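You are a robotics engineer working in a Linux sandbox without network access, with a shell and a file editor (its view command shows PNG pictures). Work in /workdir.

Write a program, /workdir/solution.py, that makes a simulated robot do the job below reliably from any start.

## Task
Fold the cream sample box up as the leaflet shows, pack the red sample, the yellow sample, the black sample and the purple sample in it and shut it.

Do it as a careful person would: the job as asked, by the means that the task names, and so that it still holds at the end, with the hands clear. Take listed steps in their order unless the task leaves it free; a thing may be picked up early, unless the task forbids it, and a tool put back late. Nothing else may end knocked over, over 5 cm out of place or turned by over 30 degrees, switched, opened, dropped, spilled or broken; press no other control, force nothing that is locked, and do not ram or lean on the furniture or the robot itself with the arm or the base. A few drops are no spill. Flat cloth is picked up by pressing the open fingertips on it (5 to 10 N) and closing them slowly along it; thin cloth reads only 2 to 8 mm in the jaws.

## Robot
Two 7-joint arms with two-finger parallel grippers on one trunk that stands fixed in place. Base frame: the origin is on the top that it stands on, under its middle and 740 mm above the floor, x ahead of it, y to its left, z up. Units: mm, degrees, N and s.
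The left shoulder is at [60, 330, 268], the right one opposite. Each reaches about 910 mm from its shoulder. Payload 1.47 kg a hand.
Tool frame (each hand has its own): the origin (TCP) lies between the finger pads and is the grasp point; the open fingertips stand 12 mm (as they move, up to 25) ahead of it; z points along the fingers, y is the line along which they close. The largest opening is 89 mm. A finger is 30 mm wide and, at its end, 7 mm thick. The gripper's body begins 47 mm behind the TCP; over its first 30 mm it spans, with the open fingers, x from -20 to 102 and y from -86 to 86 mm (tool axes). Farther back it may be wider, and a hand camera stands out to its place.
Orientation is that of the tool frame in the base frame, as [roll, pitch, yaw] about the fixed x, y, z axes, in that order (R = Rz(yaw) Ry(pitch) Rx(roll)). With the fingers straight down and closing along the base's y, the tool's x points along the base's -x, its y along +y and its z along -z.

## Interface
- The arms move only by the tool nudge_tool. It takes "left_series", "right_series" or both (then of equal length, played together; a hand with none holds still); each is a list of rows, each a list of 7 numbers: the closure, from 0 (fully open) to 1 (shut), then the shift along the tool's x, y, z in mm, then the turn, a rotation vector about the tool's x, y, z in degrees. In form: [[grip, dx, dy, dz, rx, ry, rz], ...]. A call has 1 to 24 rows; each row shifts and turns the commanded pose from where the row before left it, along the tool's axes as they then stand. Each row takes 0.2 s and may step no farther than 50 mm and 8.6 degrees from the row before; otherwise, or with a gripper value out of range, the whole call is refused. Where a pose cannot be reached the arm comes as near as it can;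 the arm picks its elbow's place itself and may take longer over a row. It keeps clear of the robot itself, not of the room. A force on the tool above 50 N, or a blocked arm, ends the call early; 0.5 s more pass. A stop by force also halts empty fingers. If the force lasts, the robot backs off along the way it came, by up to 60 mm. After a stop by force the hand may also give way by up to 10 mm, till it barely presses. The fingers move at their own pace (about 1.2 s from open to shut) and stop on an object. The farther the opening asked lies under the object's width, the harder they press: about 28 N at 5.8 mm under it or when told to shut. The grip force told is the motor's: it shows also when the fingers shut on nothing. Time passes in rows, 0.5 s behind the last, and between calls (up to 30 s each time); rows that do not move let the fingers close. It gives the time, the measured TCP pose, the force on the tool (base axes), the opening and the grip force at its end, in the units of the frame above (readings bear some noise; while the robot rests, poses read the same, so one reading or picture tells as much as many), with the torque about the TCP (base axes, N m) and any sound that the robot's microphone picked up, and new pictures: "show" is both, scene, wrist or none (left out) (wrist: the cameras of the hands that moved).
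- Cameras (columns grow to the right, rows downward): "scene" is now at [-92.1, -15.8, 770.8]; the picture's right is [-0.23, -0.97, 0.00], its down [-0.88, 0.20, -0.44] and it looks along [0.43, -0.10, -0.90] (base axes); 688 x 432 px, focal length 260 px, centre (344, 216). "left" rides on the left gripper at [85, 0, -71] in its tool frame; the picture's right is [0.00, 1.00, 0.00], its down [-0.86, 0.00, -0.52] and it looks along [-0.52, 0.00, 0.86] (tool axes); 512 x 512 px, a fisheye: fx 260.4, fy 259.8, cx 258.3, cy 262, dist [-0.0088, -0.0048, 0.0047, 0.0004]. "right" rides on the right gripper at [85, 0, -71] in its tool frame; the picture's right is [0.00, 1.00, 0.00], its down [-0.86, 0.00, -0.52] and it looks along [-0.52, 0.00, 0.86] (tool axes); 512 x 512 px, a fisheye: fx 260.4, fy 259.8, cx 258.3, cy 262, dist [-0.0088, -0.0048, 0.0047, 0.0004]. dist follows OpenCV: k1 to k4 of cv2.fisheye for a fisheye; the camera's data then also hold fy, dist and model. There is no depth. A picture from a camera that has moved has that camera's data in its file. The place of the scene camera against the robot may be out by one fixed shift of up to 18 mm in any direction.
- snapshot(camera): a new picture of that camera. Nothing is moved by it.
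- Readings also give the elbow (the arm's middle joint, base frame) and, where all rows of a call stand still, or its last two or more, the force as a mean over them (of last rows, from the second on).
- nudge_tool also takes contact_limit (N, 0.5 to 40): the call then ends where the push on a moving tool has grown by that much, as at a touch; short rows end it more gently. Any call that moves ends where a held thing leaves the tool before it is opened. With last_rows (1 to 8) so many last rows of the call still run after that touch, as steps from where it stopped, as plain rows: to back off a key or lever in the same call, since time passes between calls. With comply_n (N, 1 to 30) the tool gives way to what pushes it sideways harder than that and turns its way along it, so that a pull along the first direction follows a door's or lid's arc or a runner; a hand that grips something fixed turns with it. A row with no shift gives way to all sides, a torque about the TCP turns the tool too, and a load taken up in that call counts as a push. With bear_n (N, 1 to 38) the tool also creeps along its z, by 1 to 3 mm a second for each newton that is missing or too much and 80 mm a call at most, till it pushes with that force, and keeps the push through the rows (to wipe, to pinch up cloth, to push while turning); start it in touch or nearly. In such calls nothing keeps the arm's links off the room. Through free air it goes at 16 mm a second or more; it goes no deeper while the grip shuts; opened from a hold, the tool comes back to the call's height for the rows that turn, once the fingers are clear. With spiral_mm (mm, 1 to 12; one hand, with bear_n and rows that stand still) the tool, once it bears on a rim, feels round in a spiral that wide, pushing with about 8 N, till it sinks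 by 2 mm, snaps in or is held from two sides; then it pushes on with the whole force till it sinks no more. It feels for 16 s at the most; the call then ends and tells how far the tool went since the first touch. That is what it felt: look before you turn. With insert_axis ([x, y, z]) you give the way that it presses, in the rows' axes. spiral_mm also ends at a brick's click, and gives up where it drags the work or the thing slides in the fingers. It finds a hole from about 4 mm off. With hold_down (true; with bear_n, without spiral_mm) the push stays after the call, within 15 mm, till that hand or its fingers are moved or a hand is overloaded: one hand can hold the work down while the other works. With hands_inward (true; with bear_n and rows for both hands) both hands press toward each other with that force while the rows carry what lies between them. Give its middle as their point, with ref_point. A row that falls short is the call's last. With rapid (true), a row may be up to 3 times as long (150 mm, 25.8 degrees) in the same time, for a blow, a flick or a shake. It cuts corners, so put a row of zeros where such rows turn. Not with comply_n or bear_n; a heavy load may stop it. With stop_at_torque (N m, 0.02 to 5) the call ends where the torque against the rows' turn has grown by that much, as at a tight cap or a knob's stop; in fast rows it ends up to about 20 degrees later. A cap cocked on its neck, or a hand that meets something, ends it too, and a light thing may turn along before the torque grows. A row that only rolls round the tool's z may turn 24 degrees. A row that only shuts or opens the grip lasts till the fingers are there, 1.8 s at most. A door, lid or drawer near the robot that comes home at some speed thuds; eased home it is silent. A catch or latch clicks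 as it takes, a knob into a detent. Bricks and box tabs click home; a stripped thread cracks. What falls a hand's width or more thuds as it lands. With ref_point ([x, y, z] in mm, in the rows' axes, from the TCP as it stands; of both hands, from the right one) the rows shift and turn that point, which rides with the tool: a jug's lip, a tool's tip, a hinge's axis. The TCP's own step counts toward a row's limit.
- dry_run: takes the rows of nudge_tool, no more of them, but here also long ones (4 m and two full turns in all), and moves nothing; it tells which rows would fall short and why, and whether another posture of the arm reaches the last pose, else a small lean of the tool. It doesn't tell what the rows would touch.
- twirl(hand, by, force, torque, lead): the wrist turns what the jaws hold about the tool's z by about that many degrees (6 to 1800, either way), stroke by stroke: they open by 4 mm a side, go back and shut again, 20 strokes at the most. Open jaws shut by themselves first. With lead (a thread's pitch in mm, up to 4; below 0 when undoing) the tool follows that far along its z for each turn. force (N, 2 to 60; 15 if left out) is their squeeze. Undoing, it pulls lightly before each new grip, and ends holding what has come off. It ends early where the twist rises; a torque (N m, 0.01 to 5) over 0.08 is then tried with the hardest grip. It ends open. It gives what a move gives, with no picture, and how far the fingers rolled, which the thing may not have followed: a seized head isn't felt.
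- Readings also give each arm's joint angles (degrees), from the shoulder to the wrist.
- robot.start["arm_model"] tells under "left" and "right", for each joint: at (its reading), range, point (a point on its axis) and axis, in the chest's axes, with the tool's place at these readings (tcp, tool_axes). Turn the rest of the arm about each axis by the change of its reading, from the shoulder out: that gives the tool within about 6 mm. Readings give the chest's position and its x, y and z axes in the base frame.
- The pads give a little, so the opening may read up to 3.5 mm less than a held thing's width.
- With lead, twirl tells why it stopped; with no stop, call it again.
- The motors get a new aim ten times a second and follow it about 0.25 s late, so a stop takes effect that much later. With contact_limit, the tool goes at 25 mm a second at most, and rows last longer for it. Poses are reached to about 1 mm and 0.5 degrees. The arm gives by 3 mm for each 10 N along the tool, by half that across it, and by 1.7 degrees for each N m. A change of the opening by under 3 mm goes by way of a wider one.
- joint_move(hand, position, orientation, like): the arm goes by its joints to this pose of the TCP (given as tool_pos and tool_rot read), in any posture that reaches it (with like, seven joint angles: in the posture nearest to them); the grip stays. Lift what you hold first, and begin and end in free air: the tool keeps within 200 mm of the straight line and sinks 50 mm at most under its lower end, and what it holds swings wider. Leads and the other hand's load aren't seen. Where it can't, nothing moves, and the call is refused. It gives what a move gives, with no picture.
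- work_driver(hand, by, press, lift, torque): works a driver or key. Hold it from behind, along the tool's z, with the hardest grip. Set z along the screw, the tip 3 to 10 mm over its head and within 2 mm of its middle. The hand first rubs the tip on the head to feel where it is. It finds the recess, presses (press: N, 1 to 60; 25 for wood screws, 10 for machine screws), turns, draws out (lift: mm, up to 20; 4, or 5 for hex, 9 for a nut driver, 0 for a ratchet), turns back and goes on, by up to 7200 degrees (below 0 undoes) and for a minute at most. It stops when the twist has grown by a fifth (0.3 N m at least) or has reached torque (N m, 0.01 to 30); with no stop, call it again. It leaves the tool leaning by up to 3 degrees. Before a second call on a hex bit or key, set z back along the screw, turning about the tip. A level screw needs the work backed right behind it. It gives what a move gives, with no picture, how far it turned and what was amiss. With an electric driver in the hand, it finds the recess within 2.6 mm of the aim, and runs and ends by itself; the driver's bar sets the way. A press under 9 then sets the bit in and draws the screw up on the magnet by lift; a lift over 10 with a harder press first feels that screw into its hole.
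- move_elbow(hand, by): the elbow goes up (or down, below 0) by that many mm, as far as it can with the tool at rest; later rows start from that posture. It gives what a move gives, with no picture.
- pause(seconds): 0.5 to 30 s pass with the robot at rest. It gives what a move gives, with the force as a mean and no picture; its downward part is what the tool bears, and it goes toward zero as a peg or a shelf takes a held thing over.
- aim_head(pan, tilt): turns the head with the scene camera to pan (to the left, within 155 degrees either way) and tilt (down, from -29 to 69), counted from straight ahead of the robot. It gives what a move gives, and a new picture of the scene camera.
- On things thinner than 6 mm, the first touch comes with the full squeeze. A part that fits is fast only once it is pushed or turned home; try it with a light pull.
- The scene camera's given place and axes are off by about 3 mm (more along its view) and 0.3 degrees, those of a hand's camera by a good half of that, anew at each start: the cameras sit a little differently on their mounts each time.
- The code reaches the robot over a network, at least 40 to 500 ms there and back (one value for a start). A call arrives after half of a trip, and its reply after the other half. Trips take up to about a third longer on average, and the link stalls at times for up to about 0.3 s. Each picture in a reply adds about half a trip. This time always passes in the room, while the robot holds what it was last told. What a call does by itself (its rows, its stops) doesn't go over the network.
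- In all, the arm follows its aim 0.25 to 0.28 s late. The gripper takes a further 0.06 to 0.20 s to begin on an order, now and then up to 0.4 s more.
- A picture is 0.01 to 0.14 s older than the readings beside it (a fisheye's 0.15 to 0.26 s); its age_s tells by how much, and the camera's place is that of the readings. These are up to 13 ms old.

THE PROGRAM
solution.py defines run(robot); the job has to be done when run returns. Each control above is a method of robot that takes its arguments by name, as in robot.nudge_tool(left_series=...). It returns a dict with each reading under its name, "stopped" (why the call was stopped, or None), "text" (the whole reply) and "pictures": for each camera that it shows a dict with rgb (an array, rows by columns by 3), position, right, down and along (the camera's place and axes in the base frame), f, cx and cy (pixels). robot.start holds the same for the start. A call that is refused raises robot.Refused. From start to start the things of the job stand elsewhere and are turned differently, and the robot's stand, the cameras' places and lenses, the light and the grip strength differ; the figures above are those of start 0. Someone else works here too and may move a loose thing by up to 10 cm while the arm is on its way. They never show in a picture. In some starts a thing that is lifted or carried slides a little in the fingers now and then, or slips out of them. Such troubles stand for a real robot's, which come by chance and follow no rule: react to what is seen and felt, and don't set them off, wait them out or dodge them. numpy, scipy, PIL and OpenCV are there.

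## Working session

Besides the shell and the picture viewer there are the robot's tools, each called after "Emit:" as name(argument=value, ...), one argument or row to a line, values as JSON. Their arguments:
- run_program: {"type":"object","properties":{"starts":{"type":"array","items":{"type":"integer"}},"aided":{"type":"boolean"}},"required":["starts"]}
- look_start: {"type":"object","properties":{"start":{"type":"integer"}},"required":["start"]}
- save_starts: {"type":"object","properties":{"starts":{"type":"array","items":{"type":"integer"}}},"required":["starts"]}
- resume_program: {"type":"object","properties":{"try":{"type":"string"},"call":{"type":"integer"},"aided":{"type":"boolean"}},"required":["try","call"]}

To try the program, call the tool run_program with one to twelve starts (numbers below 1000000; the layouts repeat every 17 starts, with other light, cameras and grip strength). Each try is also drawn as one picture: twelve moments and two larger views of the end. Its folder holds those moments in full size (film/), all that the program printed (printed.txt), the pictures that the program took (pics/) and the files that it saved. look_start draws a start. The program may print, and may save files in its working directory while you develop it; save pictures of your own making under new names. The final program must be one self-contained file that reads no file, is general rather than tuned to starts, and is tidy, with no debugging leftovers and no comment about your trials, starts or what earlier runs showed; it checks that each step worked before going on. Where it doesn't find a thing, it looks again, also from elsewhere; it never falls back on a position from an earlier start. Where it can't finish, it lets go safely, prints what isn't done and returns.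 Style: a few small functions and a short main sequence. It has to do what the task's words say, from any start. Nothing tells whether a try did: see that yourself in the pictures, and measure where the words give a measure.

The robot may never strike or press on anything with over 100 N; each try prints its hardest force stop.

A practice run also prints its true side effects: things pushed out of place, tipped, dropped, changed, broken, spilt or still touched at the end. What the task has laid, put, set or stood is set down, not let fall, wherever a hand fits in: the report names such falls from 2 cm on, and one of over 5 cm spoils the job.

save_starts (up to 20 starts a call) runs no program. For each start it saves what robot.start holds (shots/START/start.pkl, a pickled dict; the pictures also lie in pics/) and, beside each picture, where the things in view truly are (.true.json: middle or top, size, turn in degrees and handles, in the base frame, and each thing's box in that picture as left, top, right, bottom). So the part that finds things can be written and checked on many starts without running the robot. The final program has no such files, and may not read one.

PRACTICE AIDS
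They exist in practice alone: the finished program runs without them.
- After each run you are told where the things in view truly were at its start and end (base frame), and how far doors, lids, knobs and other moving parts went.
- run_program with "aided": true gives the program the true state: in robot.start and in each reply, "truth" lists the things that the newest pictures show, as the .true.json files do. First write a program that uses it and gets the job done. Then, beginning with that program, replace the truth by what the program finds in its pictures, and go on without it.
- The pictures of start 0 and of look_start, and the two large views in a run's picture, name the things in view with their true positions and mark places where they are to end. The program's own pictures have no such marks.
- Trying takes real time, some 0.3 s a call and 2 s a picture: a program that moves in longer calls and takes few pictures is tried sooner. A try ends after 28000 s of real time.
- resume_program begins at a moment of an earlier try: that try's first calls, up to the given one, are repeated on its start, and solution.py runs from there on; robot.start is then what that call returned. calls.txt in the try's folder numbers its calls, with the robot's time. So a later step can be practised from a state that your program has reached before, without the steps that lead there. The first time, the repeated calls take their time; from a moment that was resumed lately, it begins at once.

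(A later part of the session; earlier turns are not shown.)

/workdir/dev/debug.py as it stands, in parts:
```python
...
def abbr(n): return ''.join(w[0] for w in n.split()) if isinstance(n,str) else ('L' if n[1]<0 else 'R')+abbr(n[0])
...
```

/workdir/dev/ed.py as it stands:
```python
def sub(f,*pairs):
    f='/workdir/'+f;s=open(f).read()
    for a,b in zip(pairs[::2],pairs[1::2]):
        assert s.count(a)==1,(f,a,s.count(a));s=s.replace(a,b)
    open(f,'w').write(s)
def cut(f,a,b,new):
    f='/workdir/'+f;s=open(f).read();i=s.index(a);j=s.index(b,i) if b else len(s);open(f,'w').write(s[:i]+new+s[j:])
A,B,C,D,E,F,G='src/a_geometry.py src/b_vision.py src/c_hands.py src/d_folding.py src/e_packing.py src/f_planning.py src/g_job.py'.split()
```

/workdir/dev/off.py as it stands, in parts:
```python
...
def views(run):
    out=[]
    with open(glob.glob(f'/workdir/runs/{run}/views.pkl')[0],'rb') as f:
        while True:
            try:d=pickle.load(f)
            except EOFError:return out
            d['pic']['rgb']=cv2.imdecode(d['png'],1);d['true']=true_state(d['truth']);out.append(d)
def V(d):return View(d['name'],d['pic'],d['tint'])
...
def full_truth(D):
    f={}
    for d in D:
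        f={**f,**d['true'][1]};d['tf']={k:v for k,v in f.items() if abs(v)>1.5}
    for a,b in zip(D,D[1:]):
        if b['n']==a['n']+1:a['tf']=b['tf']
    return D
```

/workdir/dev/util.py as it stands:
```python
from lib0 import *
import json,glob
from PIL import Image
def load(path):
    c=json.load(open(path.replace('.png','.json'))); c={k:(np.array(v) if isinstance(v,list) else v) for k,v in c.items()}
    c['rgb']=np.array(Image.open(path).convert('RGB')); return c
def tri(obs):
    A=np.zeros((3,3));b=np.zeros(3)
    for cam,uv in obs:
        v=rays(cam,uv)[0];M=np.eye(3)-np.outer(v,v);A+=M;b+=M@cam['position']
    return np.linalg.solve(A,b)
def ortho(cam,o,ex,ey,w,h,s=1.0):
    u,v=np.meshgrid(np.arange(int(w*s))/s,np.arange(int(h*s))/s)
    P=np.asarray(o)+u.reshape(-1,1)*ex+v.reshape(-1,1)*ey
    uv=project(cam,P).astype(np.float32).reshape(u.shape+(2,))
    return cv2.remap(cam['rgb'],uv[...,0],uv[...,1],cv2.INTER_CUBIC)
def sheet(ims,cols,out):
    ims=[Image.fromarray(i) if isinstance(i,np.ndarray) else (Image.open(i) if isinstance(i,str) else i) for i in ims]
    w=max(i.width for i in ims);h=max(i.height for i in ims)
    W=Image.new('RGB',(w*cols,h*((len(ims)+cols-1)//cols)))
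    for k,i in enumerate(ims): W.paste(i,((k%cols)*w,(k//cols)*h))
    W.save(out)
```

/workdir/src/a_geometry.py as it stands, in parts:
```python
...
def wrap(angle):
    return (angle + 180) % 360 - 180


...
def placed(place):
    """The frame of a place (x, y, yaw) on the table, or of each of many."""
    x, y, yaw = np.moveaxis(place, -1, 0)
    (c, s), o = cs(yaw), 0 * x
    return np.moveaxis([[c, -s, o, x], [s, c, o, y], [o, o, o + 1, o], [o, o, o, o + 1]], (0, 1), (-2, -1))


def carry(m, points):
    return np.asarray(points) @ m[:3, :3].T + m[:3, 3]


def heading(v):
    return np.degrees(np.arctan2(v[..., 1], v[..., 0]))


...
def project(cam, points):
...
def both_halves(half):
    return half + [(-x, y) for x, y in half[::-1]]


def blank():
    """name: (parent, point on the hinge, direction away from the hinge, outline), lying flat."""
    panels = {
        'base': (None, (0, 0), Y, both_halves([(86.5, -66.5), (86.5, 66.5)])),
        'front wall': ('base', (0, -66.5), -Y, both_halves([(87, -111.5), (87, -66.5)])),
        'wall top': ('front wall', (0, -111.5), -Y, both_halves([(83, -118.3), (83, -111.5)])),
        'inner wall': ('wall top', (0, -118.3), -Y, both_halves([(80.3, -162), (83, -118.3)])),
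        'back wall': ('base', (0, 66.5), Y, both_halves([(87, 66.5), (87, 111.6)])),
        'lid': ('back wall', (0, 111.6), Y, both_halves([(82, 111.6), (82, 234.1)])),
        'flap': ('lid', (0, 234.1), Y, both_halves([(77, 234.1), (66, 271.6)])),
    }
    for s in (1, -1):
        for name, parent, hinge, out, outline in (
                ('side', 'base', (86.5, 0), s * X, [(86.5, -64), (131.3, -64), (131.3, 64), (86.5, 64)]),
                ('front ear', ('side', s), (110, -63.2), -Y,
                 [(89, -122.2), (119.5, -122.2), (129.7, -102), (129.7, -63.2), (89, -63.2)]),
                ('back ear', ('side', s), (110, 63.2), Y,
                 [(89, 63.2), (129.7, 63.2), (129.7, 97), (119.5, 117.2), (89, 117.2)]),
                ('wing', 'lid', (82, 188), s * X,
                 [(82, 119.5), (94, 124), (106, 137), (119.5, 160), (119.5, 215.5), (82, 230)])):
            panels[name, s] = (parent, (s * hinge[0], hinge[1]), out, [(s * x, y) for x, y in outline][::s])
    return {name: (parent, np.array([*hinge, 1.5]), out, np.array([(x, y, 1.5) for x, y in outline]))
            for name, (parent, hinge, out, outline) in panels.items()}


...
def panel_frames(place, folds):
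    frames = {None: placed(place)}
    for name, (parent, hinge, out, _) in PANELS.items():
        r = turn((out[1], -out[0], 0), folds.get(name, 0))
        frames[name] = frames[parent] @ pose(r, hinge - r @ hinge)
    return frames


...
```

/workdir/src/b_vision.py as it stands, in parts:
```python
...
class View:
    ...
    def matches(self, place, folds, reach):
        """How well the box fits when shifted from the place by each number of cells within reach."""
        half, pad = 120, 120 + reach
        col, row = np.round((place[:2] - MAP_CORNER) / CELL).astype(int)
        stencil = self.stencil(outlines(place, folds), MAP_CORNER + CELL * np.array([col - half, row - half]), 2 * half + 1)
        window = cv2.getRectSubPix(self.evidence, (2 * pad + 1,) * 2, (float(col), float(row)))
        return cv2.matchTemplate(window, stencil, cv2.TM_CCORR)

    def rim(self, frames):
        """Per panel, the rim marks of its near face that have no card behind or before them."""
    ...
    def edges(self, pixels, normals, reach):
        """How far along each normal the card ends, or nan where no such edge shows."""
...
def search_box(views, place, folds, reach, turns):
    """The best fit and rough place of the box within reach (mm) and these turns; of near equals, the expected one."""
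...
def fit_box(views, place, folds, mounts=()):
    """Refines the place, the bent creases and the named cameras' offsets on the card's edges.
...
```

```bash
cd /workdir; f(){ awk -v N=$2 '/BEGIN front wall/{n++} n==N' runs/080_start$1/log.txt | grep -v "snapshot" | sed -e 's/ q\[.*//' -e 's/L[a-z]*=-\?[0-9]* //g' -e 's/R[a-z]*=-\?[0-9]* //g' | cut -c1-130; }; f 13 1 | sed -n 1,75p; echo; f 13 5 | grep -v "^    l tip.*g0.[0-3]/"
```

```text
===== BEGIN front wall r21  [290.2 -42.5 255.2]
#145 joint_move {'hand': 'left', 'position': [342.0, -56.0, 135.0], 'like': [47.0, -10.0, 0.0, 140.0, 0.0, 55.0, 32.0], 'orientati
    l tip[  0.6  44.2 112.6] F[-0.5 -0.9  0.3] g24.1/0.0
      T [ 291.4  -42.8 -104.6] Rs=88
#146 nudge_tool {'l': 1} t=252.1 
    l tip[  0.3  44.  112.3] F[ 0.3 -0.1  0.3] g0.0/22.9
      T [ 291.4  -42.8 -104.6] Rs=88
#147 joint_move {'hand': 'right', 'position': [149.0, -5.0, 135.0], 'like': [23.0, -10.0, 55.0, 140.0, 0.0, 55.0, 2.0], 'orientati
    r tip[   0.2 -144.6  110.5] F[0.8 0.3 0.4] g0.0/18.0
      T [ 291.4  -42.8 -104.6] Rs=88
#148 nudge_tool {'r': 1} t=255.8 
    r tip[   0.2 -144.4  110.6] F[0.7 0.4 0.1] g48.7/0.0
      T [ 291.4  -42.8 -104.6] Rs=88
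   LOOK ['l', 'r'] moved 0.7 err [-0.4 -1.7 -0.4] | Rs=88
#151 nudge_tool {'l': 4} t=257.8 
    l tip[ 0.4 46.4 15.3] F[-0.5  0.6 -0.5] g0.0/23.0
      T [ 291.4  -42.8 -104.5] Rs=88
#152 nudge_tool {'l': 7} t=259.8 
    l tip[ 0.9 45.7  8.6] F[-4.  -4.4 15.1] g0.0/22.1
      T [ 292.2  -43.8 -104.8] Rs=88
#153 nudge_tool {'l': 3} t=261.2 
    l tip[ 2.  46.9  8.3] F[-5.  -8.4 26.4] g0.0/22.5
      T [ 293.2  -45.  -104.7] Rs=88
   LOOK ['r'] moved 4.5 err [-1.3  0.4  0. ] | Rs=88
#155 nudge_tool {'r': 6} t=263.3 
    l tip[ 1.7 42.9  8.3] F[-5.8 -6.3 26.9] g0.0/21.8
    r tip[  -1.3 -143.8   14. ] F[0.1 0.7 0.2] g48.7/0.1
      T [ 293.2  -45.2 -104.8] Rs=88
#156 nudge_tool {'r': 3} t=264.5 
    l tip[ 1.7 43.   8.3] F[-5.2 -5.4 25.7] g0.0/22.3
    r tip[   0.3 -144.     0.6] F[-0.2 -0.1  3.3] g49.1/0.6
      T [ 293.8  -45.6 -104.6] Rs=88
#157 nudge_tool {'r': 3} t=265.7 
    l tip[ 1.7 43.1  8.3] F[-5.2 -5.9 25.9] g0.0/21.9
    r tip[  -1.7 -135.9    0.6] F[ 0.4 -3.3  5.6] g50.0/2.8
      T [ 293.8  -45.8 -104.8] Rs=88
#158 nudge_tool {'r': 9} t=268.2 
    l tip[ 2.5 48.9  8. ] F[ 0.1  3.2 19.8] g0.0/21.6
    r tip[  -1.3 -110.7   39.2] F[  3.8 -10.2   8.2] g50.9/6.6
      T [ 299.   -48.  -104.8] iw=27 wt=27
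#159 nudge_tool {'r': 3} t=269.4 
    l tip[ 2.4 48.9  8. ] F[ 0.   3.9 20. ] g0.0/22.6
    r tip[  -0.7 -141.3   32.5] F[ 0.6  0.2 -0.2] g48.5/0.1
      T [ 299.   -47.8 -104.8] iw=8 wt=8
#160 nudge_tool {'r': 3} t=270.7 
    l tip[ 2.5 48.9  8. ] F[-0.5  3.5 19.7] g0.0/22.0
    r tip[  -1.1 -142.4    4.3] F[ 0.1 -0.2  0.4] g48.5/0.0
      T [ 299.   -47.8 -104.8] iw=8 wt=8
#161 nudge_tool {'r': 12} t=273.7 
    l tip[ 2.5 48.8  8. ] F[-0.4  3.2 20. ] g0.0/21.6
    r tip[   1.2 -117.5   24.4] F[ 0.1 -0.4  0.7] g0.0/22.9
      T [ 299.   -47.8 -104.8] iw=8 wt=8
#162 nudge_tool {'l': 5, 'r': 5} t=275.3 
    l tip[  3.1  46.1 111.7] F[-0.7 -0.3  0.3] g0.0/22.4
    r tip[   0.2 -117.2  109.8] F[-0.2 -0.3  0. ] g0.0/22.6
      T [ 295.6  -45.2 -105. ] iw=8 wt=8
   LOOK ['l', 'r'] moved 1.2 err [-0.  -1.9 -0.1] | iw=40
===== #132 r21  fw=0/0 wt=0/8 iw=40/8
===== Setback: the inner wall is not between the fingers

===== BEGIN front wall r26  [316.7 -69.5 261.5]
#219 joint_move {'hand': 'left', 'position': [370.0, -77.0, 135.0], 'like': [46.0, -10.0, 0.0, 140.0, 0.0, 55.0, 37.0], 'orientati
      T [318.6 -70.  -98.4] iw=8 wt=8
#220 joint_move {'hand': 'right', 'position': [172.0, -48.0, 135.0], 'like': [17.0, -10.0, 55.0, 140.0, 0.0, 55.0, -10.0], 'orient
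    r tip[   0.4 -144.6  110.9] F[-0.6 -0.3  0.5] g36.0/0.1
      T [318.6 -70.  -98.4] iw=8 wt=8
#221 nudge_tool {'r': 1} t=355.4 
    r tip[   0.3 -144.3  111. ] F[-0.   0.1  0.2] g48.1/0.0
      T [318.6 -70.  -98.4] iw=8 wt=8
   LOOK ['l', 'r'] moved 0.3 err [-0.  -2.2 -0.1] | iw=40
#224 nudge_tool {'l': 4} t=357.5 
      T [318.6 -70.1 -98.3] iw=8 wt=8
#225 nudge_tool {'l': 7} t=359.5 
      T [319.6 -72.3 -98.3] iw=8 wt=8
#226 nudge_tool {'l': 3} t=360.7 
      T [319.8 -72.6 -98.3] iw=8 wt=8
#227 nudge_tool {'l': 1} t=361.5 
      T [320.3 -72.8 -98.4] iw=8 wt=8
   LOOK ['r'] moved 1.8 err [-1.5 -3.4  0.1] | iw=40
#229 nudge_tool {'r': 8} t=364.1 
    r tip[  -0.5 -144.3    4.5] F[-0.2 -0.8  0.5] g48.1/0.0
      T [320.4 -73.4 -98.3] iw=8 wt=8
#230 nudge_tool {'r': 12} t=367.1 
    r tip[  -0.1 -112.8   26.6] F[ 0.9 10.1  1.9] g3.5/25.2
      T [322.8 -74.8 -98.7] fw=4 iw=54 wt=29
#231 nudge_tool {'r': 12} t=370.1 
    r tip[  1.4 -63.4  71.6] F[ 0.3 -2.5 -1.5] g2.8/24.4
      T [322.2 -75.2 -98.4] fw=81 iw=13 wt=9
#232 pause {'seconds': 2} t=372.8 
    r tip[  1.3 -63.1  71.2] F[ 1.  -3.4 -1.3] g2.8/24.5
      T [322.4 -75.  -98.4] fw=82 iw=13 wt=9
#233 nudge_tool {'r': 7} t=374.8 
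    r tip[  0.7 -91.5 118.3] F[ 0.2  0.9 -0.3] g48.8/0.1
      T [322.6 -75.2 -98.5] fw=43 iw=24 wt=13
#234 nudge_tool {'r': 6} t=376.6 
    r tip[   1.5 -140.5   66.1] F[ 0.3 -0.2  0.9] g48.8/0.1
      T [322.6 -75.2 -98.5] fw=43 iw=24 wt=13
#235 nudge_tool {'r': 16} t=380.9 
    r tip[ -0.6 -47.5  49.4] F[0.6 1.5 3.9] g53.2/2.6
      T [322.6 -75.2 -98.5] fw=90 iw=52 wt=30
#236 nudge_tool {'r': 5} t=382.6 
    r tip[ -0.6 -52.2  36.2] F[0.3 6.  6.1] g27.5/7.7
      T [322.6 -75.2 -98.5] fw=84 iw=106 wt=23
#237 nudge_tool {'r': 3} t=383.8 
    r tip[ -0.4 -58.8  34.6] F[ 2.7 13.6  0. ] g13.2/22.4
      T [319.  -75.2 -98.6] fw=90 iw=133 wt=23
#238 nudge_tool {'r': 8} t=386.5 
    r tip[ 57.3 -59.   30.3] F[-5.4  7.1  1.5] g16.0/3.2
      T [317.2 -80.  -96.9] fw=90 iw=133 wt=24
#239 nudge_tool {'r': 6} t=389.1 stopped in row 6 (right hand): the held thing left the tool; the commanded pose is now the measur
    r tip[ 58.  -59.1  11. ] F[ 0.  -0.1 -0.3] g14.1/6.2
      T [317.  -80.4 -97.3] fw=91 iw=125 wt=46
#240 nudge_tool {'l': 8} t=391.3 
      T [317.2 -80.4 -97.5] fw=91 iw=125 wt=47
#241 nudge_tool {'r': 2} t=392.9 
    r tip[ 58.7 -60.8   5.5] F[-0.3  7.5 -0.7] g19.5/5.2
      T [317.  -80.2 -97.9] fw=91 iw=127 wt=43
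#242 nudge_tool {'l': 8} t=395.3 
      T [313.8 -81.  -98.4] fw=91 iw=124 wt=48
#243 nudge_tool {'r': 1} t=396.9 
    r tip[ 59.6 -63.6   5. ] F[-0.6 -0.3 -0.8] g11.2/8.2
      T [314.8 -81.4 -98.3] fw=91 iw=122 wt=54
#244 nudge_tool {'l': 1} t=397.8 
      T [315.2 -81.4 -98.3] fw=91 iw=122 wt=55
#245 nudge_tool {'l': 6} t=399.6 
      T [315.2 -81.4 -98.3] fw=91 iw=121 wt=58
#246 nudge_tool {'l': 3} t=401.7 stopped in row 3 (right hand): the held thing left the tool; the commanded pose is now the measur
    | heard: click, click
      T [316.  -81.6 -98.1] fw=90 iw=100 wt=80
#247 nudge_tool {'r': 1} t=402.5 
    r tip[ 60.4 -63.4   6.1] F[-1.5  0.6  0.2] g9.6/1.7
      T [315.6 -82.8 -98.5] fw=90 iw=100 wt=80
#248 nudge_tool {'l': 4} t=403.9 
      T [315.4 -83.2 -98.5] fw=90 iw=100 wt=80
#249 nudge_tool {'l': 3} t=405.2 
    r tip[ 61.  -63.5   5.5] F[ 0.   1.3 -2.3] g9.6/1.4
      T [315.4 -83.4 -98.5] fw=90 iw=99 wt=81
#250 nudge_tool {'l': 2} t=406.2 
      T [315.4 -83.8 -98.5] fw=91 iw=94 wt=87
#251 nudge_tool {'r': 1} t=407.2 
    r tip[ 61.1 -63.7   6. ] F[0.5 0.6 0.1] g9.6/15.3
      T [315.2 -83.8 -98.7] fw=90 iw=93 wt=88
#252 nudge_tool {'l': 24} t=412.6 
      T [316.  -83.8 -98.6] fw=90 iw=93 wt=88
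#253 nudge_tool {'l': 3} t=413.9 
      T [315.4 -83.8 -98.5] fw=90 iw=93 wt=88
#254 nudge_tool {'l': 1} t=414.7 
      T [315.6 -83.4 -98.3] fw=90 iw=93 wt=88
#255 nudge_tool {'r': 1} t=415.9 
    r tip[ 60.8 -63.4   6.1] F[-0.6  1.2 -0.5] g32.2/0.0
      T [315.2 -83.2 -98.4] fw=89 iw=93 wt=86
#256 nudge_tool {'l': 5, 'r': 5} t=417.5 
    r tip[ 60.9 -63.9 111.1] F[-0.1  0.8 -0.4] g32.2/0.1
      T [315.2 -83.2 -98.4] fw=89 iw=93 wt=86
   LOOK ['l', 'r'] moved 12.4 err [-0.3 -2.9  0. ] | fw=89 iw=93 wt=87
===== #218 r26  fw=89/89 wt=87/86 iw=93/93
===== t=417.5 real=751 fw=89 iw=93 wt=86
```

```bash
cd /workdir; grep -n "def front_lift" -A26 dev/ops.py | cut -c1-220; cat runs/079_start13/printed.txt | head -40
```

```text
35:def front_lift(g,h,xdir):
36-    def Q(a,b,t,gap=50):
37-        gr=grip_for(gap+2) if gap>3 else 1
38-        return (padder(g,(0,-66.5),(0,-1),xdir,t,gr,gap)(a,b),gr)
39-    g.go(**{h:[Q(103,40,2)]});g.go(**{h:[Q(103,4,2)]},step=20)
40-    path=[Q(103,-2,4),Q(96,-2,4),Q(93,-1.8,4)]+[Q(*((48.5,-1.3)+(48-i)*cs(a)),t) for a,i,t in((4,5,0.5),(8,6,-2.5),(14,6.5,-3),(20,7,-2),(28,7.5,0),(36,7.5,2),(45,7.5,4),(55,7.5,6),(65,7,7))]
41-    g.go(**{h:path},step=9);g.st(h,'pass1',FK,cam=h)
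42-    g.go(**{h:[Q(80,42,7),Q(100,30,7),Q(102,1,7)]},step=20);g.st(h,'back',FK,cam=h)
43-    g.go(**{h:[Q(49.5+47*cs(a)[0]+d,47*cs(a)[1]-m,7) for a,m,d in((14,10,0),(25,11,0),(35,12,0),(45,13,0),(55,14,0),(65,15,1),(75,17,2),(85,20,3))]},step=10);g.st(h,'pass2',FK,cam=h)
44-    g.go(**{h:[Q(53,22,4,25),Q(52.5,22,0,3),(None,1),(None,1)]},step=10);g.st(h,'pinched',FK,cam=h)
45-    g.go(**{h:[Q(*(chain(a,0,0)*0+45*cs(a)+6.8*cs(a+20-a/6)+19*cs(90+t)+(1.5-1.5*cs(a)[0],0)),-t,3) for a,t in zip(np.linspace(8,92,9),np.linspace(0,12,9))]},step=10)
46-    g.r=g.robot.pause(seconds=2);g.st(h,'over',FK,cam=h)
47-    g.go(**{h:[Q(30,75,0,40),Q(50,80,7,50),Q(50,115,7,50)]},step=15);g.st(h,'rest',FK,cam=h)
48-def front_crease(g,h,xdir):
49-    C=lambda a,b:(padder(g,(0,-66.5),(0,-1),xdir,12,1,0)(a,b),1)
50-    g.go(**{h:[C(62,110),(None,1),(None,1)]});g.go(**{h:[C(62,50)]},step=20)
51-    g.go(**{h:[C(a,b) for a,b in((32,52),(12,60),(-4,61),(-12,56))]},step=9);g.st(h,'flat',FK,cam=h)
52-    g.go(**{h:[C(-13,50),C(-14,41)]},step=4);g.r=g.robot.pause(seconds=2);g.st(h,'press',FK,cam=h)
53-    g.go(**{h:[C(-13,60),C(15,75),C(30,85)]},step=15);g.st(h,'rest',FK,cam=h)
54-def front_roll(g,h,xdir):
55-    def I(p,gap,tilt):
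56-        gr=grip_for(gap+2);return (padder(g,(0,-66.5),(0,-1),xdir,tilt,gr,gap+7,side=-1)(*p),gr)
57-    g.go(**{h:[I((35,80),40,15),I((25,68),40,15)]},step=15)
58-    g.go(**{h:[I(chain(a,b,r,5),40,15) for a,b,r in((65,70,28),(85,75,28),(92,90,27))]},step=8);g.st(h,'flat',FK,cam=h)
59-    g.go(**{h:[I(chain(91,b,r,5),gap,t) for b,r,gap,t in((105,27,40,13),(120,27,36,10),(135,28,30,7),(150,30,24,4),(162,33,17,2))]},step=5);g.st(h,'down',FK,cam=h)
60-    g.go(**{h:[(g.P((0,-63,12),(0,0,-1),xdir),grip_for(11)),(None,grip_for(11)),(None,grip_for(11))]},step=5);g.st(h,'light',FK,cam=h);print(g.r[h+'_finger_gap'])
61-    g.go(**{h:[(g.P((0,-63,6),(0,0,-1),xdir),grip_for(7)),(None,grip_for(7)),(None,grip_for(7))]},step=3);g.st(h,'pinch',FK,cam=h);print(g.r[h+'_finger_gap'])
```

```bash
cd /workdir; f(){ awk -v N=$2 '/BEGIN front wall/{n++} n==N' runs/080_start$1/log.txt | grep -v "snapshot" | sed -e 's/ q\[.*//' -e 's/[LR][a-z]*=-\?[0-9]* \?//g' | cut -c1-110; }; f 5 1 | tail -32 | grep -v "^#"; f 5 2 | grep -A3 "'l': 12" | head -12; python3 - <<'E'
exec(open('/workdir/dev/off.py').read())
D=full_truth(views('080_start13'))
print([(d['n'],d['name'][0]) for d in D])
E
```

```text
      T [ 367.6   35.  -110.1] 
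    l tip[   0.9 -145.1    0.5] F[ 0.3 -0.6  3.1] g48.8/1.4
    r tip[-2.5 43.1  8.4] F[ 7.3 -4.3 27.3] g0.0/21.6
      T [ 367.6   35.  -110.1] 
    l tip[   0.2 -136.1    0.4] F[-0.6 -4.6  7.6] g49.7/3.2
    r tip[-2.7 43.2  8.4] F[ 6.  -3.6 26.3] g0.0/21.8
      T [ 368.    35.4 -110. ] 
    l tip[  -2.3 -111.8   38.2] F[-3.8 -7.1  3.7] g50.1/4.3
    r tip[-5.  48.6  8.1] F[ 0.4  3.7 21.9] g0.0/22.2
      T [ 373.8   35.4 -110.4] iw=24 wt=30
    l tip[   0.6 -140.7   31.5] F[ 0.2 -0.6  0.8] g48.3/0.1
    r tip[-5.  48.6  8.1] F[ 2.   2.3 21.7] g0.0/22.1
      T [ 373.8   35.2 -110.2] iw=7 wt=10
    l tip[   1.1 -142.9    4.2] F[-0.3  0.2  0.4] g48.3/0.0
    r tip[-5.  48.6  8.1] F[ 2.2  2.6 21.3] g0.0/21.9
      T [ 373.8   35.2 -110.2] iw=7 wt=10
    l tip[  -1.7 -117.3   23.5] F[-0.1  0.2 -0.1] g0.0/22.5
    r tip[-5.1 48.5  8.1] F[ 0.4  3.2 22.1] g0.0/21.3
      T [ 373.8   35.4 -110.4] iw=7 wt=10
    l tip[  -0.6 -117.3  111. ] F[ 0.4 -0.8  0.8] g0.0/22.5
    r tip[ -3.1  46.7 113. ] F[-0.4  0.2 -0.4] g0.0/21.3
      T [ 371.    34.2 -110.3] iw=7 wt=10
   LOOK ['r', 'l'] moved 2.0 err [-0.4 -3.2 -0.1] | iw=40
===== #114 l28  fw=0/0 wt=0/10 iw=40/7
===== Setback: the inner wall is not between the fingers
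#146 nudge_tool {'l': 12} t=235.1 
    l tip[  -1.6 -127.2   22.8] F[  1.  -21.1  10.2] g2.5/25.0
    r tip[-2.6 56.6  8.2] F[ 0.5 11.3 19.5] g0.0/22.0
      T [ 394.8   29.  -110.3] iw=14 wt=14
#147 nudge_tool {'l': 12} t=236.4 stopped in row 4 (left hand): the held thing left the tool; the commanded po
    l tip[   0.2 -109.7   43.9] F[0.3 0.9 0.3] g0.0/20.5
    r tip[-2.6 53.8  8.6] F[ 0.5 -1.4  2.6] g0.0/22.2
      T [ 391.4   30.  -110.1] iw=6 wt=9
[(3, 's'), (5, 'l'), (7, 'l'), (9, 'l'), (11, 'l'), (14, 'r'), (16, 'r'), (18, 'r'), (20, 'r'), (24, 'l'), (30, 'l'), (34, 'l'), (35, 'r'), (39, 'r'), (49, 'l'), (50, 'r'), (53, 'r'), (54, 'l'), (58, 'l'), (68, 'r'), (69, 'l'), (72, 'l'), (73, 'r'), (77, 'r'), (84, 'l'), (85, 'r'), (88, 'r'), (89, 'l'), (93, 'l'), (100, 'r'), (101, 'l'), (103, 'r'), (104, 'l'), (108, 'l'), (115, 'r'), (116, 'l'), (119, 'r'), (120, 'l'), (124, 'l'), (131, 'r'), (132, 'l'), (136, 'l'), (144, 'l'), (149, 'l'), (150, 'r'), (154, 'r'), (163, 'l'), (164, 'r'), (168, 'l'), (169, 'r'), (173, 'r'), (177, 'l'), (178, 'r'), (182, 'l'), (183, 'r'), (188, 'r'), (192, 'l'), (193, 'r'), (196, 'l'), (197, 'r'), (201, 'r'), (217, 'l'), (218, 'r'), (222, 'l'), (223, 'r'), (228, 'r'), (257, 'l'), (258, 'r')]
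```

```bash
cd /workdir; grep -h -A2 "^pass1\|^back \|^pass2\|^pinched\|^over\|^rest" runs/044_start7/printed.txt runs/029_start7/printed.txt | cut -c1-200 | head -40; cat /tmp/v1.py
```

```text
pass1 r [   0.9 -111.8   41.8] e [ 0.8 -4.1  2.7] F [ 3.2 -9.9  8.5] b=([303.0, 60.0, 1.0], -94.0, 0) fw=-0.2 iw=34.5 lfe=89.6 ls=92.0 rfe=90.9 rs=92.0 wt=25.1 
back r [   1.3 -143.6    4.5] e [0. 0. 0.] F [-1.4 -0.1  0.2] b=([303.0, 60.0, 1.0], -94.0, 0) fw=-0.1 iw=12.1 lfe=89.6 ls=92.0 rfe=90.9 rs=92.0 wt=7.0 
pass2 r [  -0.4 -100.2   31.8] e [-0.4 -2.   1.6] F [-0.5 -4.5  1.2] b=([303.0, 60.0, 1.0], -94.0, 0) fw=9.6 iw=36.1 lfe=89.6 ls=91.9 rfe=90.9 rs=92.0 wt=27.4 
pinched r [  -0.2 -114.8   25.9] e [-0.1  2.5  1.6] F [0.4 1.9 0.6] b=([303.0, 59.0, 1.0], -94.0, 0) fw=8.6 iw=49.8 lfe=89.6 ls=91.9 rfe=90.9 rs=92.0 wt=30.4 
over r [  0.2 -62.9  72.3] e [ 0.3 -2.7 -0. ] F [-0.2 -3.2 -1.7] b=([303.0, 59.0, 4.0], -94.0, 3) fw=85.2 iw=7.8 lfe=89.6 ls=91.9 rfe=90.9 rs=91.9 wt=7.1 
rest r [  0.9 -91.6 118.4] e [0. 0. 0.] F [-0.   0.3  0.7] b=([303.0, 59.0, 1.0], -94.0, 0) fw=45.8 iw=20.9 lfe=89.6 ls=91.9 rfe=90.8 rs=91.9 wt=12.6 
[302.6  59. ]
flat r [  0.2 -45.9  50.2] e [0.3 1.4 2. ] F [-0.2 -1.9  4. ] fw=90.6 iw=50.9 lfe=90.2 ls=91.9 rfe=90.8 rs=91.9 wt=33.7 
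--
pass1 r [  -0.8 -111.7   41.3] e [-0.8 -4.   2.2] F [ 2.3 -9.4  6.7] b=([303.0, 67.0, 1.0], -95.0, 0) fw=-0.1 iw=32.6 lfe=79.0 ls=81.3 rfe=81.1 rs=82.7 wt=25.3 
back r [  -1.4 -142.7    4.7] e [0. 0. 0.] F [0.  0.  0.2] b=([303.0, 67.0, 1.0], -95.0, 0) fw=-0.1 iw=11.4 lfe=79.0 ls=81.3 rfe=81.1 rs=82.7 wt=7.5 
pass2 r [   0.1 -100.6   30.9] e [ 0.2 -2.5  0.7] F [ 0.4 -3.9  2.5] b=([303.0, 67.0, 1.0], -95.0, 0) fw=9.3 iw=33.7 lfe=79.0 ls=81.3 rfe=81.1 rs=82.7 wt=28.3 
pinched r [   0.5 -114.4   25. ] e [0.5 2.7 0.7] F [-0.2  4.   1.6] b=([303.0, 67.0, 1.0], -95.0, 0) fw=8.1 iw=48.5 lfe=79.0 ls=81.3 rfe=81.1 rs=82.7 wt=31.4 
over r [  1.7 -63.2  71.9] e [ 1.6 -2.9 -0.4] F [ 1.2 -2.7 -2.2] b=([303.0, 66.0, 5.0], -94.0, 3) fw=83.9 iw=8.3 lfe=88.7 ls=85.0 rfe=88.7 rs=85.0 wt=7.7 
rest r [  0.8 -92.9 118.5] e [0. 0. 0.] F [-0.5  0.8  0.2] b=([302.0, 66.0, 1.0], -94.0, 0) fw=44.9 iw=21.2 lfe=81.8 ls=85.0 rs=85.0 wt=13.5 
flat r [  0.3 -55.6  51.9] e [0.3 0.8 3.2] F [ 1.1 -0.9  4.8] b=([302.0, 66.0, 1.0], -94.0, 0) fw=90.8 iw=46.1 lfe=93.1 ls=82.9 rfe=92.8 rs=83.5 wt=32.4 
down r [ -2.2 -55.5  25.3] e [-2.   1.5  7. ] F [-0.9 -1.1 11.9] b=([302.0, 66.0, 1.0], -94.0, 0) fw=90.3 iw=103.9 lfe=91.3 ls=86.5 rfe=91.3 rs=86.5 wt=52.8 
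exec(open('/workdir/dev/off.py').read())
D=full_truth(views('078_start13'))[9:53]+full_truth(views('078_start14'))[9:24]
def exp(tf): return {k:(88 if v>60 else -28) for k,v in tf.items()}
for GK in(-1,0,.4,.6,.8):
    E=[];dd=[]
    for d in D:
        if d['true'][0] is None or d['name']=='scene':continue
        t=d['true'][0];p,_,_,doubt=fit_box([V(d)],t+[3,-2,1],exp(d['tf']));e=carry(np.linalg.inv(placed(t)),[*p[:2],0]);e[2]=wrap(p[2]-t[2]);E.append(e);dd.append(doubt)
    E=np.array(E);print(GK,E.mean(0).round(2).tolist(),E.std(0).round(2).tolist(),abs(E).max(0),np.mean(dd).round(2),max(dd))
```

```bash
cd /workdir; cat > /tmp/v2.py <<'E'
exec(open('/workdir/dev/off.py').read())
from collections import defaultdict
R=defaultdict(list)
for run in sys.argv[1:]:
  for d in full_truth(views(run)):
    t=d['true'][0]
    if t is None or d['name']=='scene':continue
    v=V(d);fr=panel_frames(t,d['tf'])
    for name,(p,tg) in v.rim(fr).items():
        if not len(p):continue
        px=lambda a=0,o=0:project(v.cam,carry(fr[name],p+a*tg+o*np.cross(tg,Z)))
        here=px();n=(px(a=1)-here)[:,::-1]*[1,-1];n/=np.linalg.norm(n,axis=1)[:,None]+1e-9
        s=((px(o=1)-here)*n).sum(1);n*=np.sign(s)[:,None]
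        m=v.edges(here,n,5)/abs(s)
        for q,g,x,ss in zip(p,tg,m,abs(s)):
            if np.isfinite(x) and ss>0.5:
                o=np.cross(g,Z);key=(abbr(name),int(round(heading(o))),'up' if abs(fr[name][2,2])<0.8 else 'flat')
                if name=='inner wall' and o[1]<-.9:key+=('tab' if 30<abs(q[0])<64 else 'no',)
                R[key].append(x)
for k in sorted(R):
    if len(R[k])>60:print(k,len(R[k]),np.percentile(R[k],[25,50,75]).round(1))
E
python3 /tmp/v2.py 080_start13 080_start5 080_start0 080_start14
```

```text
('Lbe', 0, 'up') 195 [-2.4 -1.6 -0.8]
('Lbe', 90, 'flat') 311 [-1.6 -0.6  0.2]
('Lbe', 90, 'up') 231 [-3.5 -2.4 -1.8]
('Lbe', 153, 'flat') 116 [-0.9 -0.4 -0. ]
('Lbe', 153, 'up') 140 [-0.6 -0.2  0.2]
('Lbe', 180, 'flat') 246 [-0.8 -0.3  0.2]
('Lbe', 180, 'up') 240 [0.5 1.2 2.4]
('Lfe', -153, 'flat') 110 [-0.3  0.2  0.7]
('Lfe', -90, 'flat') 353 [-0.8 -0.4  0.6]
('Lfe', -90, 'up') 136 [-0.5  0.3  0.8]
('Lfe', 0, 'up') 100 [-3.6 -2.6 -1.8]
('Lfe', 90, 'up') 95 [0.1 0.5 2.1]
('Lfe', 180, 'flat') 304 [-0.7  0.3  0.7]
('Lfe', 180, 'up') 136 [0.5 1.1 2.3]
('Ls', -90, 'up') 107 [-0.8 -0.4  0.8]
('Ls', 180, 'flat') 1234 [-0.4  0.3  0.7]
('Ls', 180, 'up') 1274 [0.7 1.3 1.8]
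('Lw', -150, 'flat') 490 [-0.   0.8  1.7]
('Lw', -137, 'flat') 212 [1.1 1.8 2.6]
('Lw', -111, 'flat') 83 [2.  2.5 3.2]
('Lw', 111, 'flat') 292 [-1.9 -1.4 -0.9]
('Lw', 180, 'flat') 696 [-1.4 -0.8 -0.1]
('Rbe', 0, 'flat') 341 [-0.3  0.1  0.6]
('Rbe', 0, 'up') 144 [1.1 1.5 1.8]
('Rbe', 27, 'flat') 162 [-1.1 -0.7 -0.2]
('Rbe', 27, 'up') 100 [-0.2  0.2  0.6]
('Rbe', 90, 'flat') 434 [-1.9 -1.5 -1.1]
('Rbe', 90, 'up') 151 [-2.7 -2.  -1.7]
('Rbe', 180, 'up') 172 [-2.6 -2.2 -1.6]
('Rfe', -90, 'flat') 526 [0.  0.4 0.8]
('Rfe', -27, 'flat') 170 [-0.   0.2  0.5]
('Rfe', 0, 'flat') 461 [-0.3  0.1  0.4]
('Rfe', 0, 'up') 150 [1.2 1.6 2.2]
('Rfe', 90, 'up') 141 [-0.6 -0.4  0.6]
('Rs', 0, 'flat') 1827 [0.  0.4 0.8]
('Rs', 0, 'up') 927 [0.8 1.2 1.8]
('Rw', -43, 'flat') 211 [1.6 2.3 2.9]
('Rw', -30, 'flat') 611 [0.5 1.3 2. ]
('Rw', 0, 'flat') 734 [-1.1 -0.3  0.4]
('Rw', 69, 'flat') 321 [-2.4 -2.  -1.5]
('b', 0, 'flat') 635 [0.8 1.6 2.6]
('b', 180, 'flat') 992 [0.7 1.3 2.3]
('bw', 0, 'flat') 293 [-0.6  0.   0.7]
('bw', 180, 'flat') 320 [-0.6  0.2  2.3]
('f', 16, 'flat') 342 [-0.5  0.3  0.9]
('f', 90, 'flat') 180 [-1.6 -0.1  0.5]
('f', 164, 'flat') 360 [-0.8 -0.2  0.5]
('fw', -90, 'flat') 63 [1.5 2.6 3.8]
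('fw', 0, 'flat') 359 [0.1 0.6 1.2]
('fw', 180, 'flat') 417 [0.9 1.5 2.1]
('iw', -176, 'flat') 949 [0.3 1.  1.6]
('iw', -90, 'flat', 'no') 2599 [-0.8 -0.3  0.3]
('iw', -90, 'flat', 'tab') 2413 [1.9 2.4 3. ]
('iw', -4, 'flat') 1192 [0.  0.6 1.2]
('l', 0, 'flat') 153 [-0.   1.2  2.1]
('l', 180, 'flat') 151 [0.3 0.9 2.1]
```

```bash
cd /workdir; python3 - <<'E'
exec(open('dev/ed.py').read())
sub(A,"(80.3, -162), (83, -118.3)","(81, -163), (83.7, -118.3)","(119.5, 117.2), (89, 117.2)","(119.5, 115.8), (89, 115.8)",
"[(82, 119.5), (94, 124), (106, 137), (119.5, 160), (119.5, 215.5), (82, 230)]","[(82, 117.5), (94, 121.5), (106, 134.5), (119.2, 158.5), (119.2, 214), (82, 228.3)]",
"both_halves([(86.5, -66.5), (86.5, 66.5)])","both_halves([(87.5, -66.5), (87.5, 66.5)])","(87, -111.5), (87, -66.5)","(87.7, -111.5), (87.7, -66.5)")
E
cat > /tmp/v3.py <<'E'
exec(open('/workdir/dev/off.py').read())
def nominal(tf):
    f={}
    for k,v in tf.items():
        f[k]=(88 if v>60 else -22) if not isinstance(k,str) else {'wall top':8,'inner wall':10,'front wall':0}.get(k,0) if v<15 else v
    return {k:v for k,v in f.items() if v}
from collections import defaultdict
R=defaultdict(list)
for run in sys.argv[1:]:
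  for d in full_truth(views(run))[9:]:
    t=d['true'][0]
    if t is None or d['name']=='scene':continue
    f=nominal(d['tf']);p,_,_,doubt=fit_box([V(d)],t+[3,-2,1],f);e=carry(np.linalg.inv(placed(t)),[*p[:2],0]);e[2]=wrap(p[2]-t[2])
    R[len(f)].append([*e,doubt])
for k in sorted(R):
    E=np.array(R[k]);print(k,len(E),E.mean(0),E.std(0),abs(E).max(0))
E
python3 /tmp/v3.py 080_start13 080_start5 080_start0 080_start14
cat > /tmp/v4.py <<'E'
exec(open('/workdir/dev/off.py').read())
for run,pairs in (('080_start13',[(84,85,-1),(100,101,1),(115,116,1),(131,132,1),(72,73,-1),(88,89,1)]),('080_start5',[(97,98,-1),(113,114,1),(85,86,-1),(101,102,1)])):
  D={d['n']:d for d in full_truth(views(run))}
  for a,b,s in pairs:
    if a not in D or b not in D: print('no',a,[n for n in D if abs(n-a)<4]);continue
    vs=[V(D[a]),V(D[b])];t=D[b]['true'][0];out=[]
    for ang in(90,55,20,-22):
        f=D[b]['folds']|{('front ear',s):ang}
        pl=search_box(vs,D[b]['place'],f,24,range(-9,10,3));out.append([int(v.matches(pl,f,3).max()) for v in vs])
    out=np.array(out);print(run,a,'true',round(D[b]['tf'].get(('front ear',s),0)),out[0],(out-out[0])[1:].tolist())
E
python3 /tmp/v4.py
```

```text
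0 61 [ 0.2  0.3 -0.1  0.5] [0.6 0.5 0.2 0.1] [1.5 1.4 0.6 0.6]
3 56 [ 0.1 -0.4  0.1  0.5] [0.5 0.4 0.1 0. ] [1.7 1.3 0.3 0.6]
6 42 [ 0.2  0.2 -0.1  0.6] [0.7 0.9 0.1 0.1] [1.6 2.  0.4 0.8]
8 52 [-0.2 -0.3  0.   0.7] [0.6 1.2 0.1 0.1] [2.1 2.8 0.3 0.9]
9 2 [ 0.  -3.7  0.1  0.9] [0.8 1.6 0.2 0.2] [0.8 5.3 0.3 1. ]
080_start13 84 true 87 [10206 10295] [[-32, 0], [-138, 0], [-136, 15]]
080_start13 100 true 90 [11691 10048] [[42, 0], [42, 0], [23, 17]]
080_start13 115 true 92 [11457  9970] [[65, 0], [73, 0], [28, 19]]
080_start13 131 true 92 [11648 10034] [[35, 0], [35, 0], [18, 17]]
080_start13 72 true -22 [10042 10369] [[43, 0], [126, 0], [449, 99]]
080_start13 88 true -25 [11652 10061] [[133, 0], [240, 0], [421, 44]]
080_start5 97 true 87 [10668 10279] [[-46, 0], [-224, 0], [-94, 82]]
080_start5 113 true 88 [12776  9819] [[-109, 0], [-260, 0], [-96, 52]]
080_start5 85 true -17 [10434  9538] [[83, 0], [144, 0], [639, 263]]
080_start5 101 true -18 [12501  9043] [[158, 0], [221, 0], [653, 238]]
```

```bash
cd /workdir; f(){ awk -v N=$2 '/BEGIN front wall/{n++} n==N' runs/080_start$1/log.txt | grep -v "snapshot" | sed -e 's/ q\[.*//' -e 's/[LR][a-z]*=-\?[0-9]* \?//g' | cut -c1-110; }; f 13 4 | grep -A32 "LOOK \['r'\]" | grep -v "l tip"
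```

```text
   LOOK ['r'] moved 1.6 err [-1.1 -3.6 -0. ] | iw=40
#202 nudge_tool {'r': 8} t=321.1 
    r tip[   0.7 -144.3    4.1] F[-0.1 -0.3  0. ] g47.8/0.1
      T [ 312.2  -54.6 -105.9] iw=9 wt=9
#203 nudge_tool {'r': 12} t=324.1 
    r tip[  -2.  -126.    27.5] F[ -0.  -17.5  10.8] g2.5/25.1
      T [ 333.   -59.  -106.3] iw=21 wt=16
#204 nudge_tool {'r': 12} t=325.5 stopped in row 4 (right hand): the held thing left the tool; the commanded p
    r tip[   1.8 -111.5   42.6] F[ 0.3 -0.   0.1] g0.0/14.3
      T [ 330.6  -58.4 -106.3] iw=8 wt=8
#205 nudge_tool {'l': 9} t=327.9 
      T [ 329.   -58.  -106.3] iw=8 wt=8
#206 nudge_tool {'r': 10} t=330.6 
    r tip[  0.6 -60.7  69.9] F[-0.2 -0.8  0.4] g0.0/15.2
      T [ 328.8  -58.  -106.5] iw=8 wt=8
#207 pause {'seconds': 2} t=333.2 
      T [ 328.4  -58.  -106.5] iw=8 wt=8
#208 nudge_tool {'r': 7} t=335.3 
    r tip[ -0.1 -93.2 119.1] F[-0.9  0.  -0.1] g48.2/0.1
      T [ 328.2  -58.  -106.5] iw=8
#209 nudge_tool {'r': 6} t=337.1 
    r tip[  -0.9 -142.6   63.6] F[ 0.2 -0.6 -0.3] g48.2/0.0
      T [ 328.2  -58.  -106.5] iw=8 wt=8
#210 nudge_tool {'r': 16} t=341.5 
    r tip[  0.1 -48.2  47.8] F[-1.  -0.4  0.1] g43.5/0.1
```

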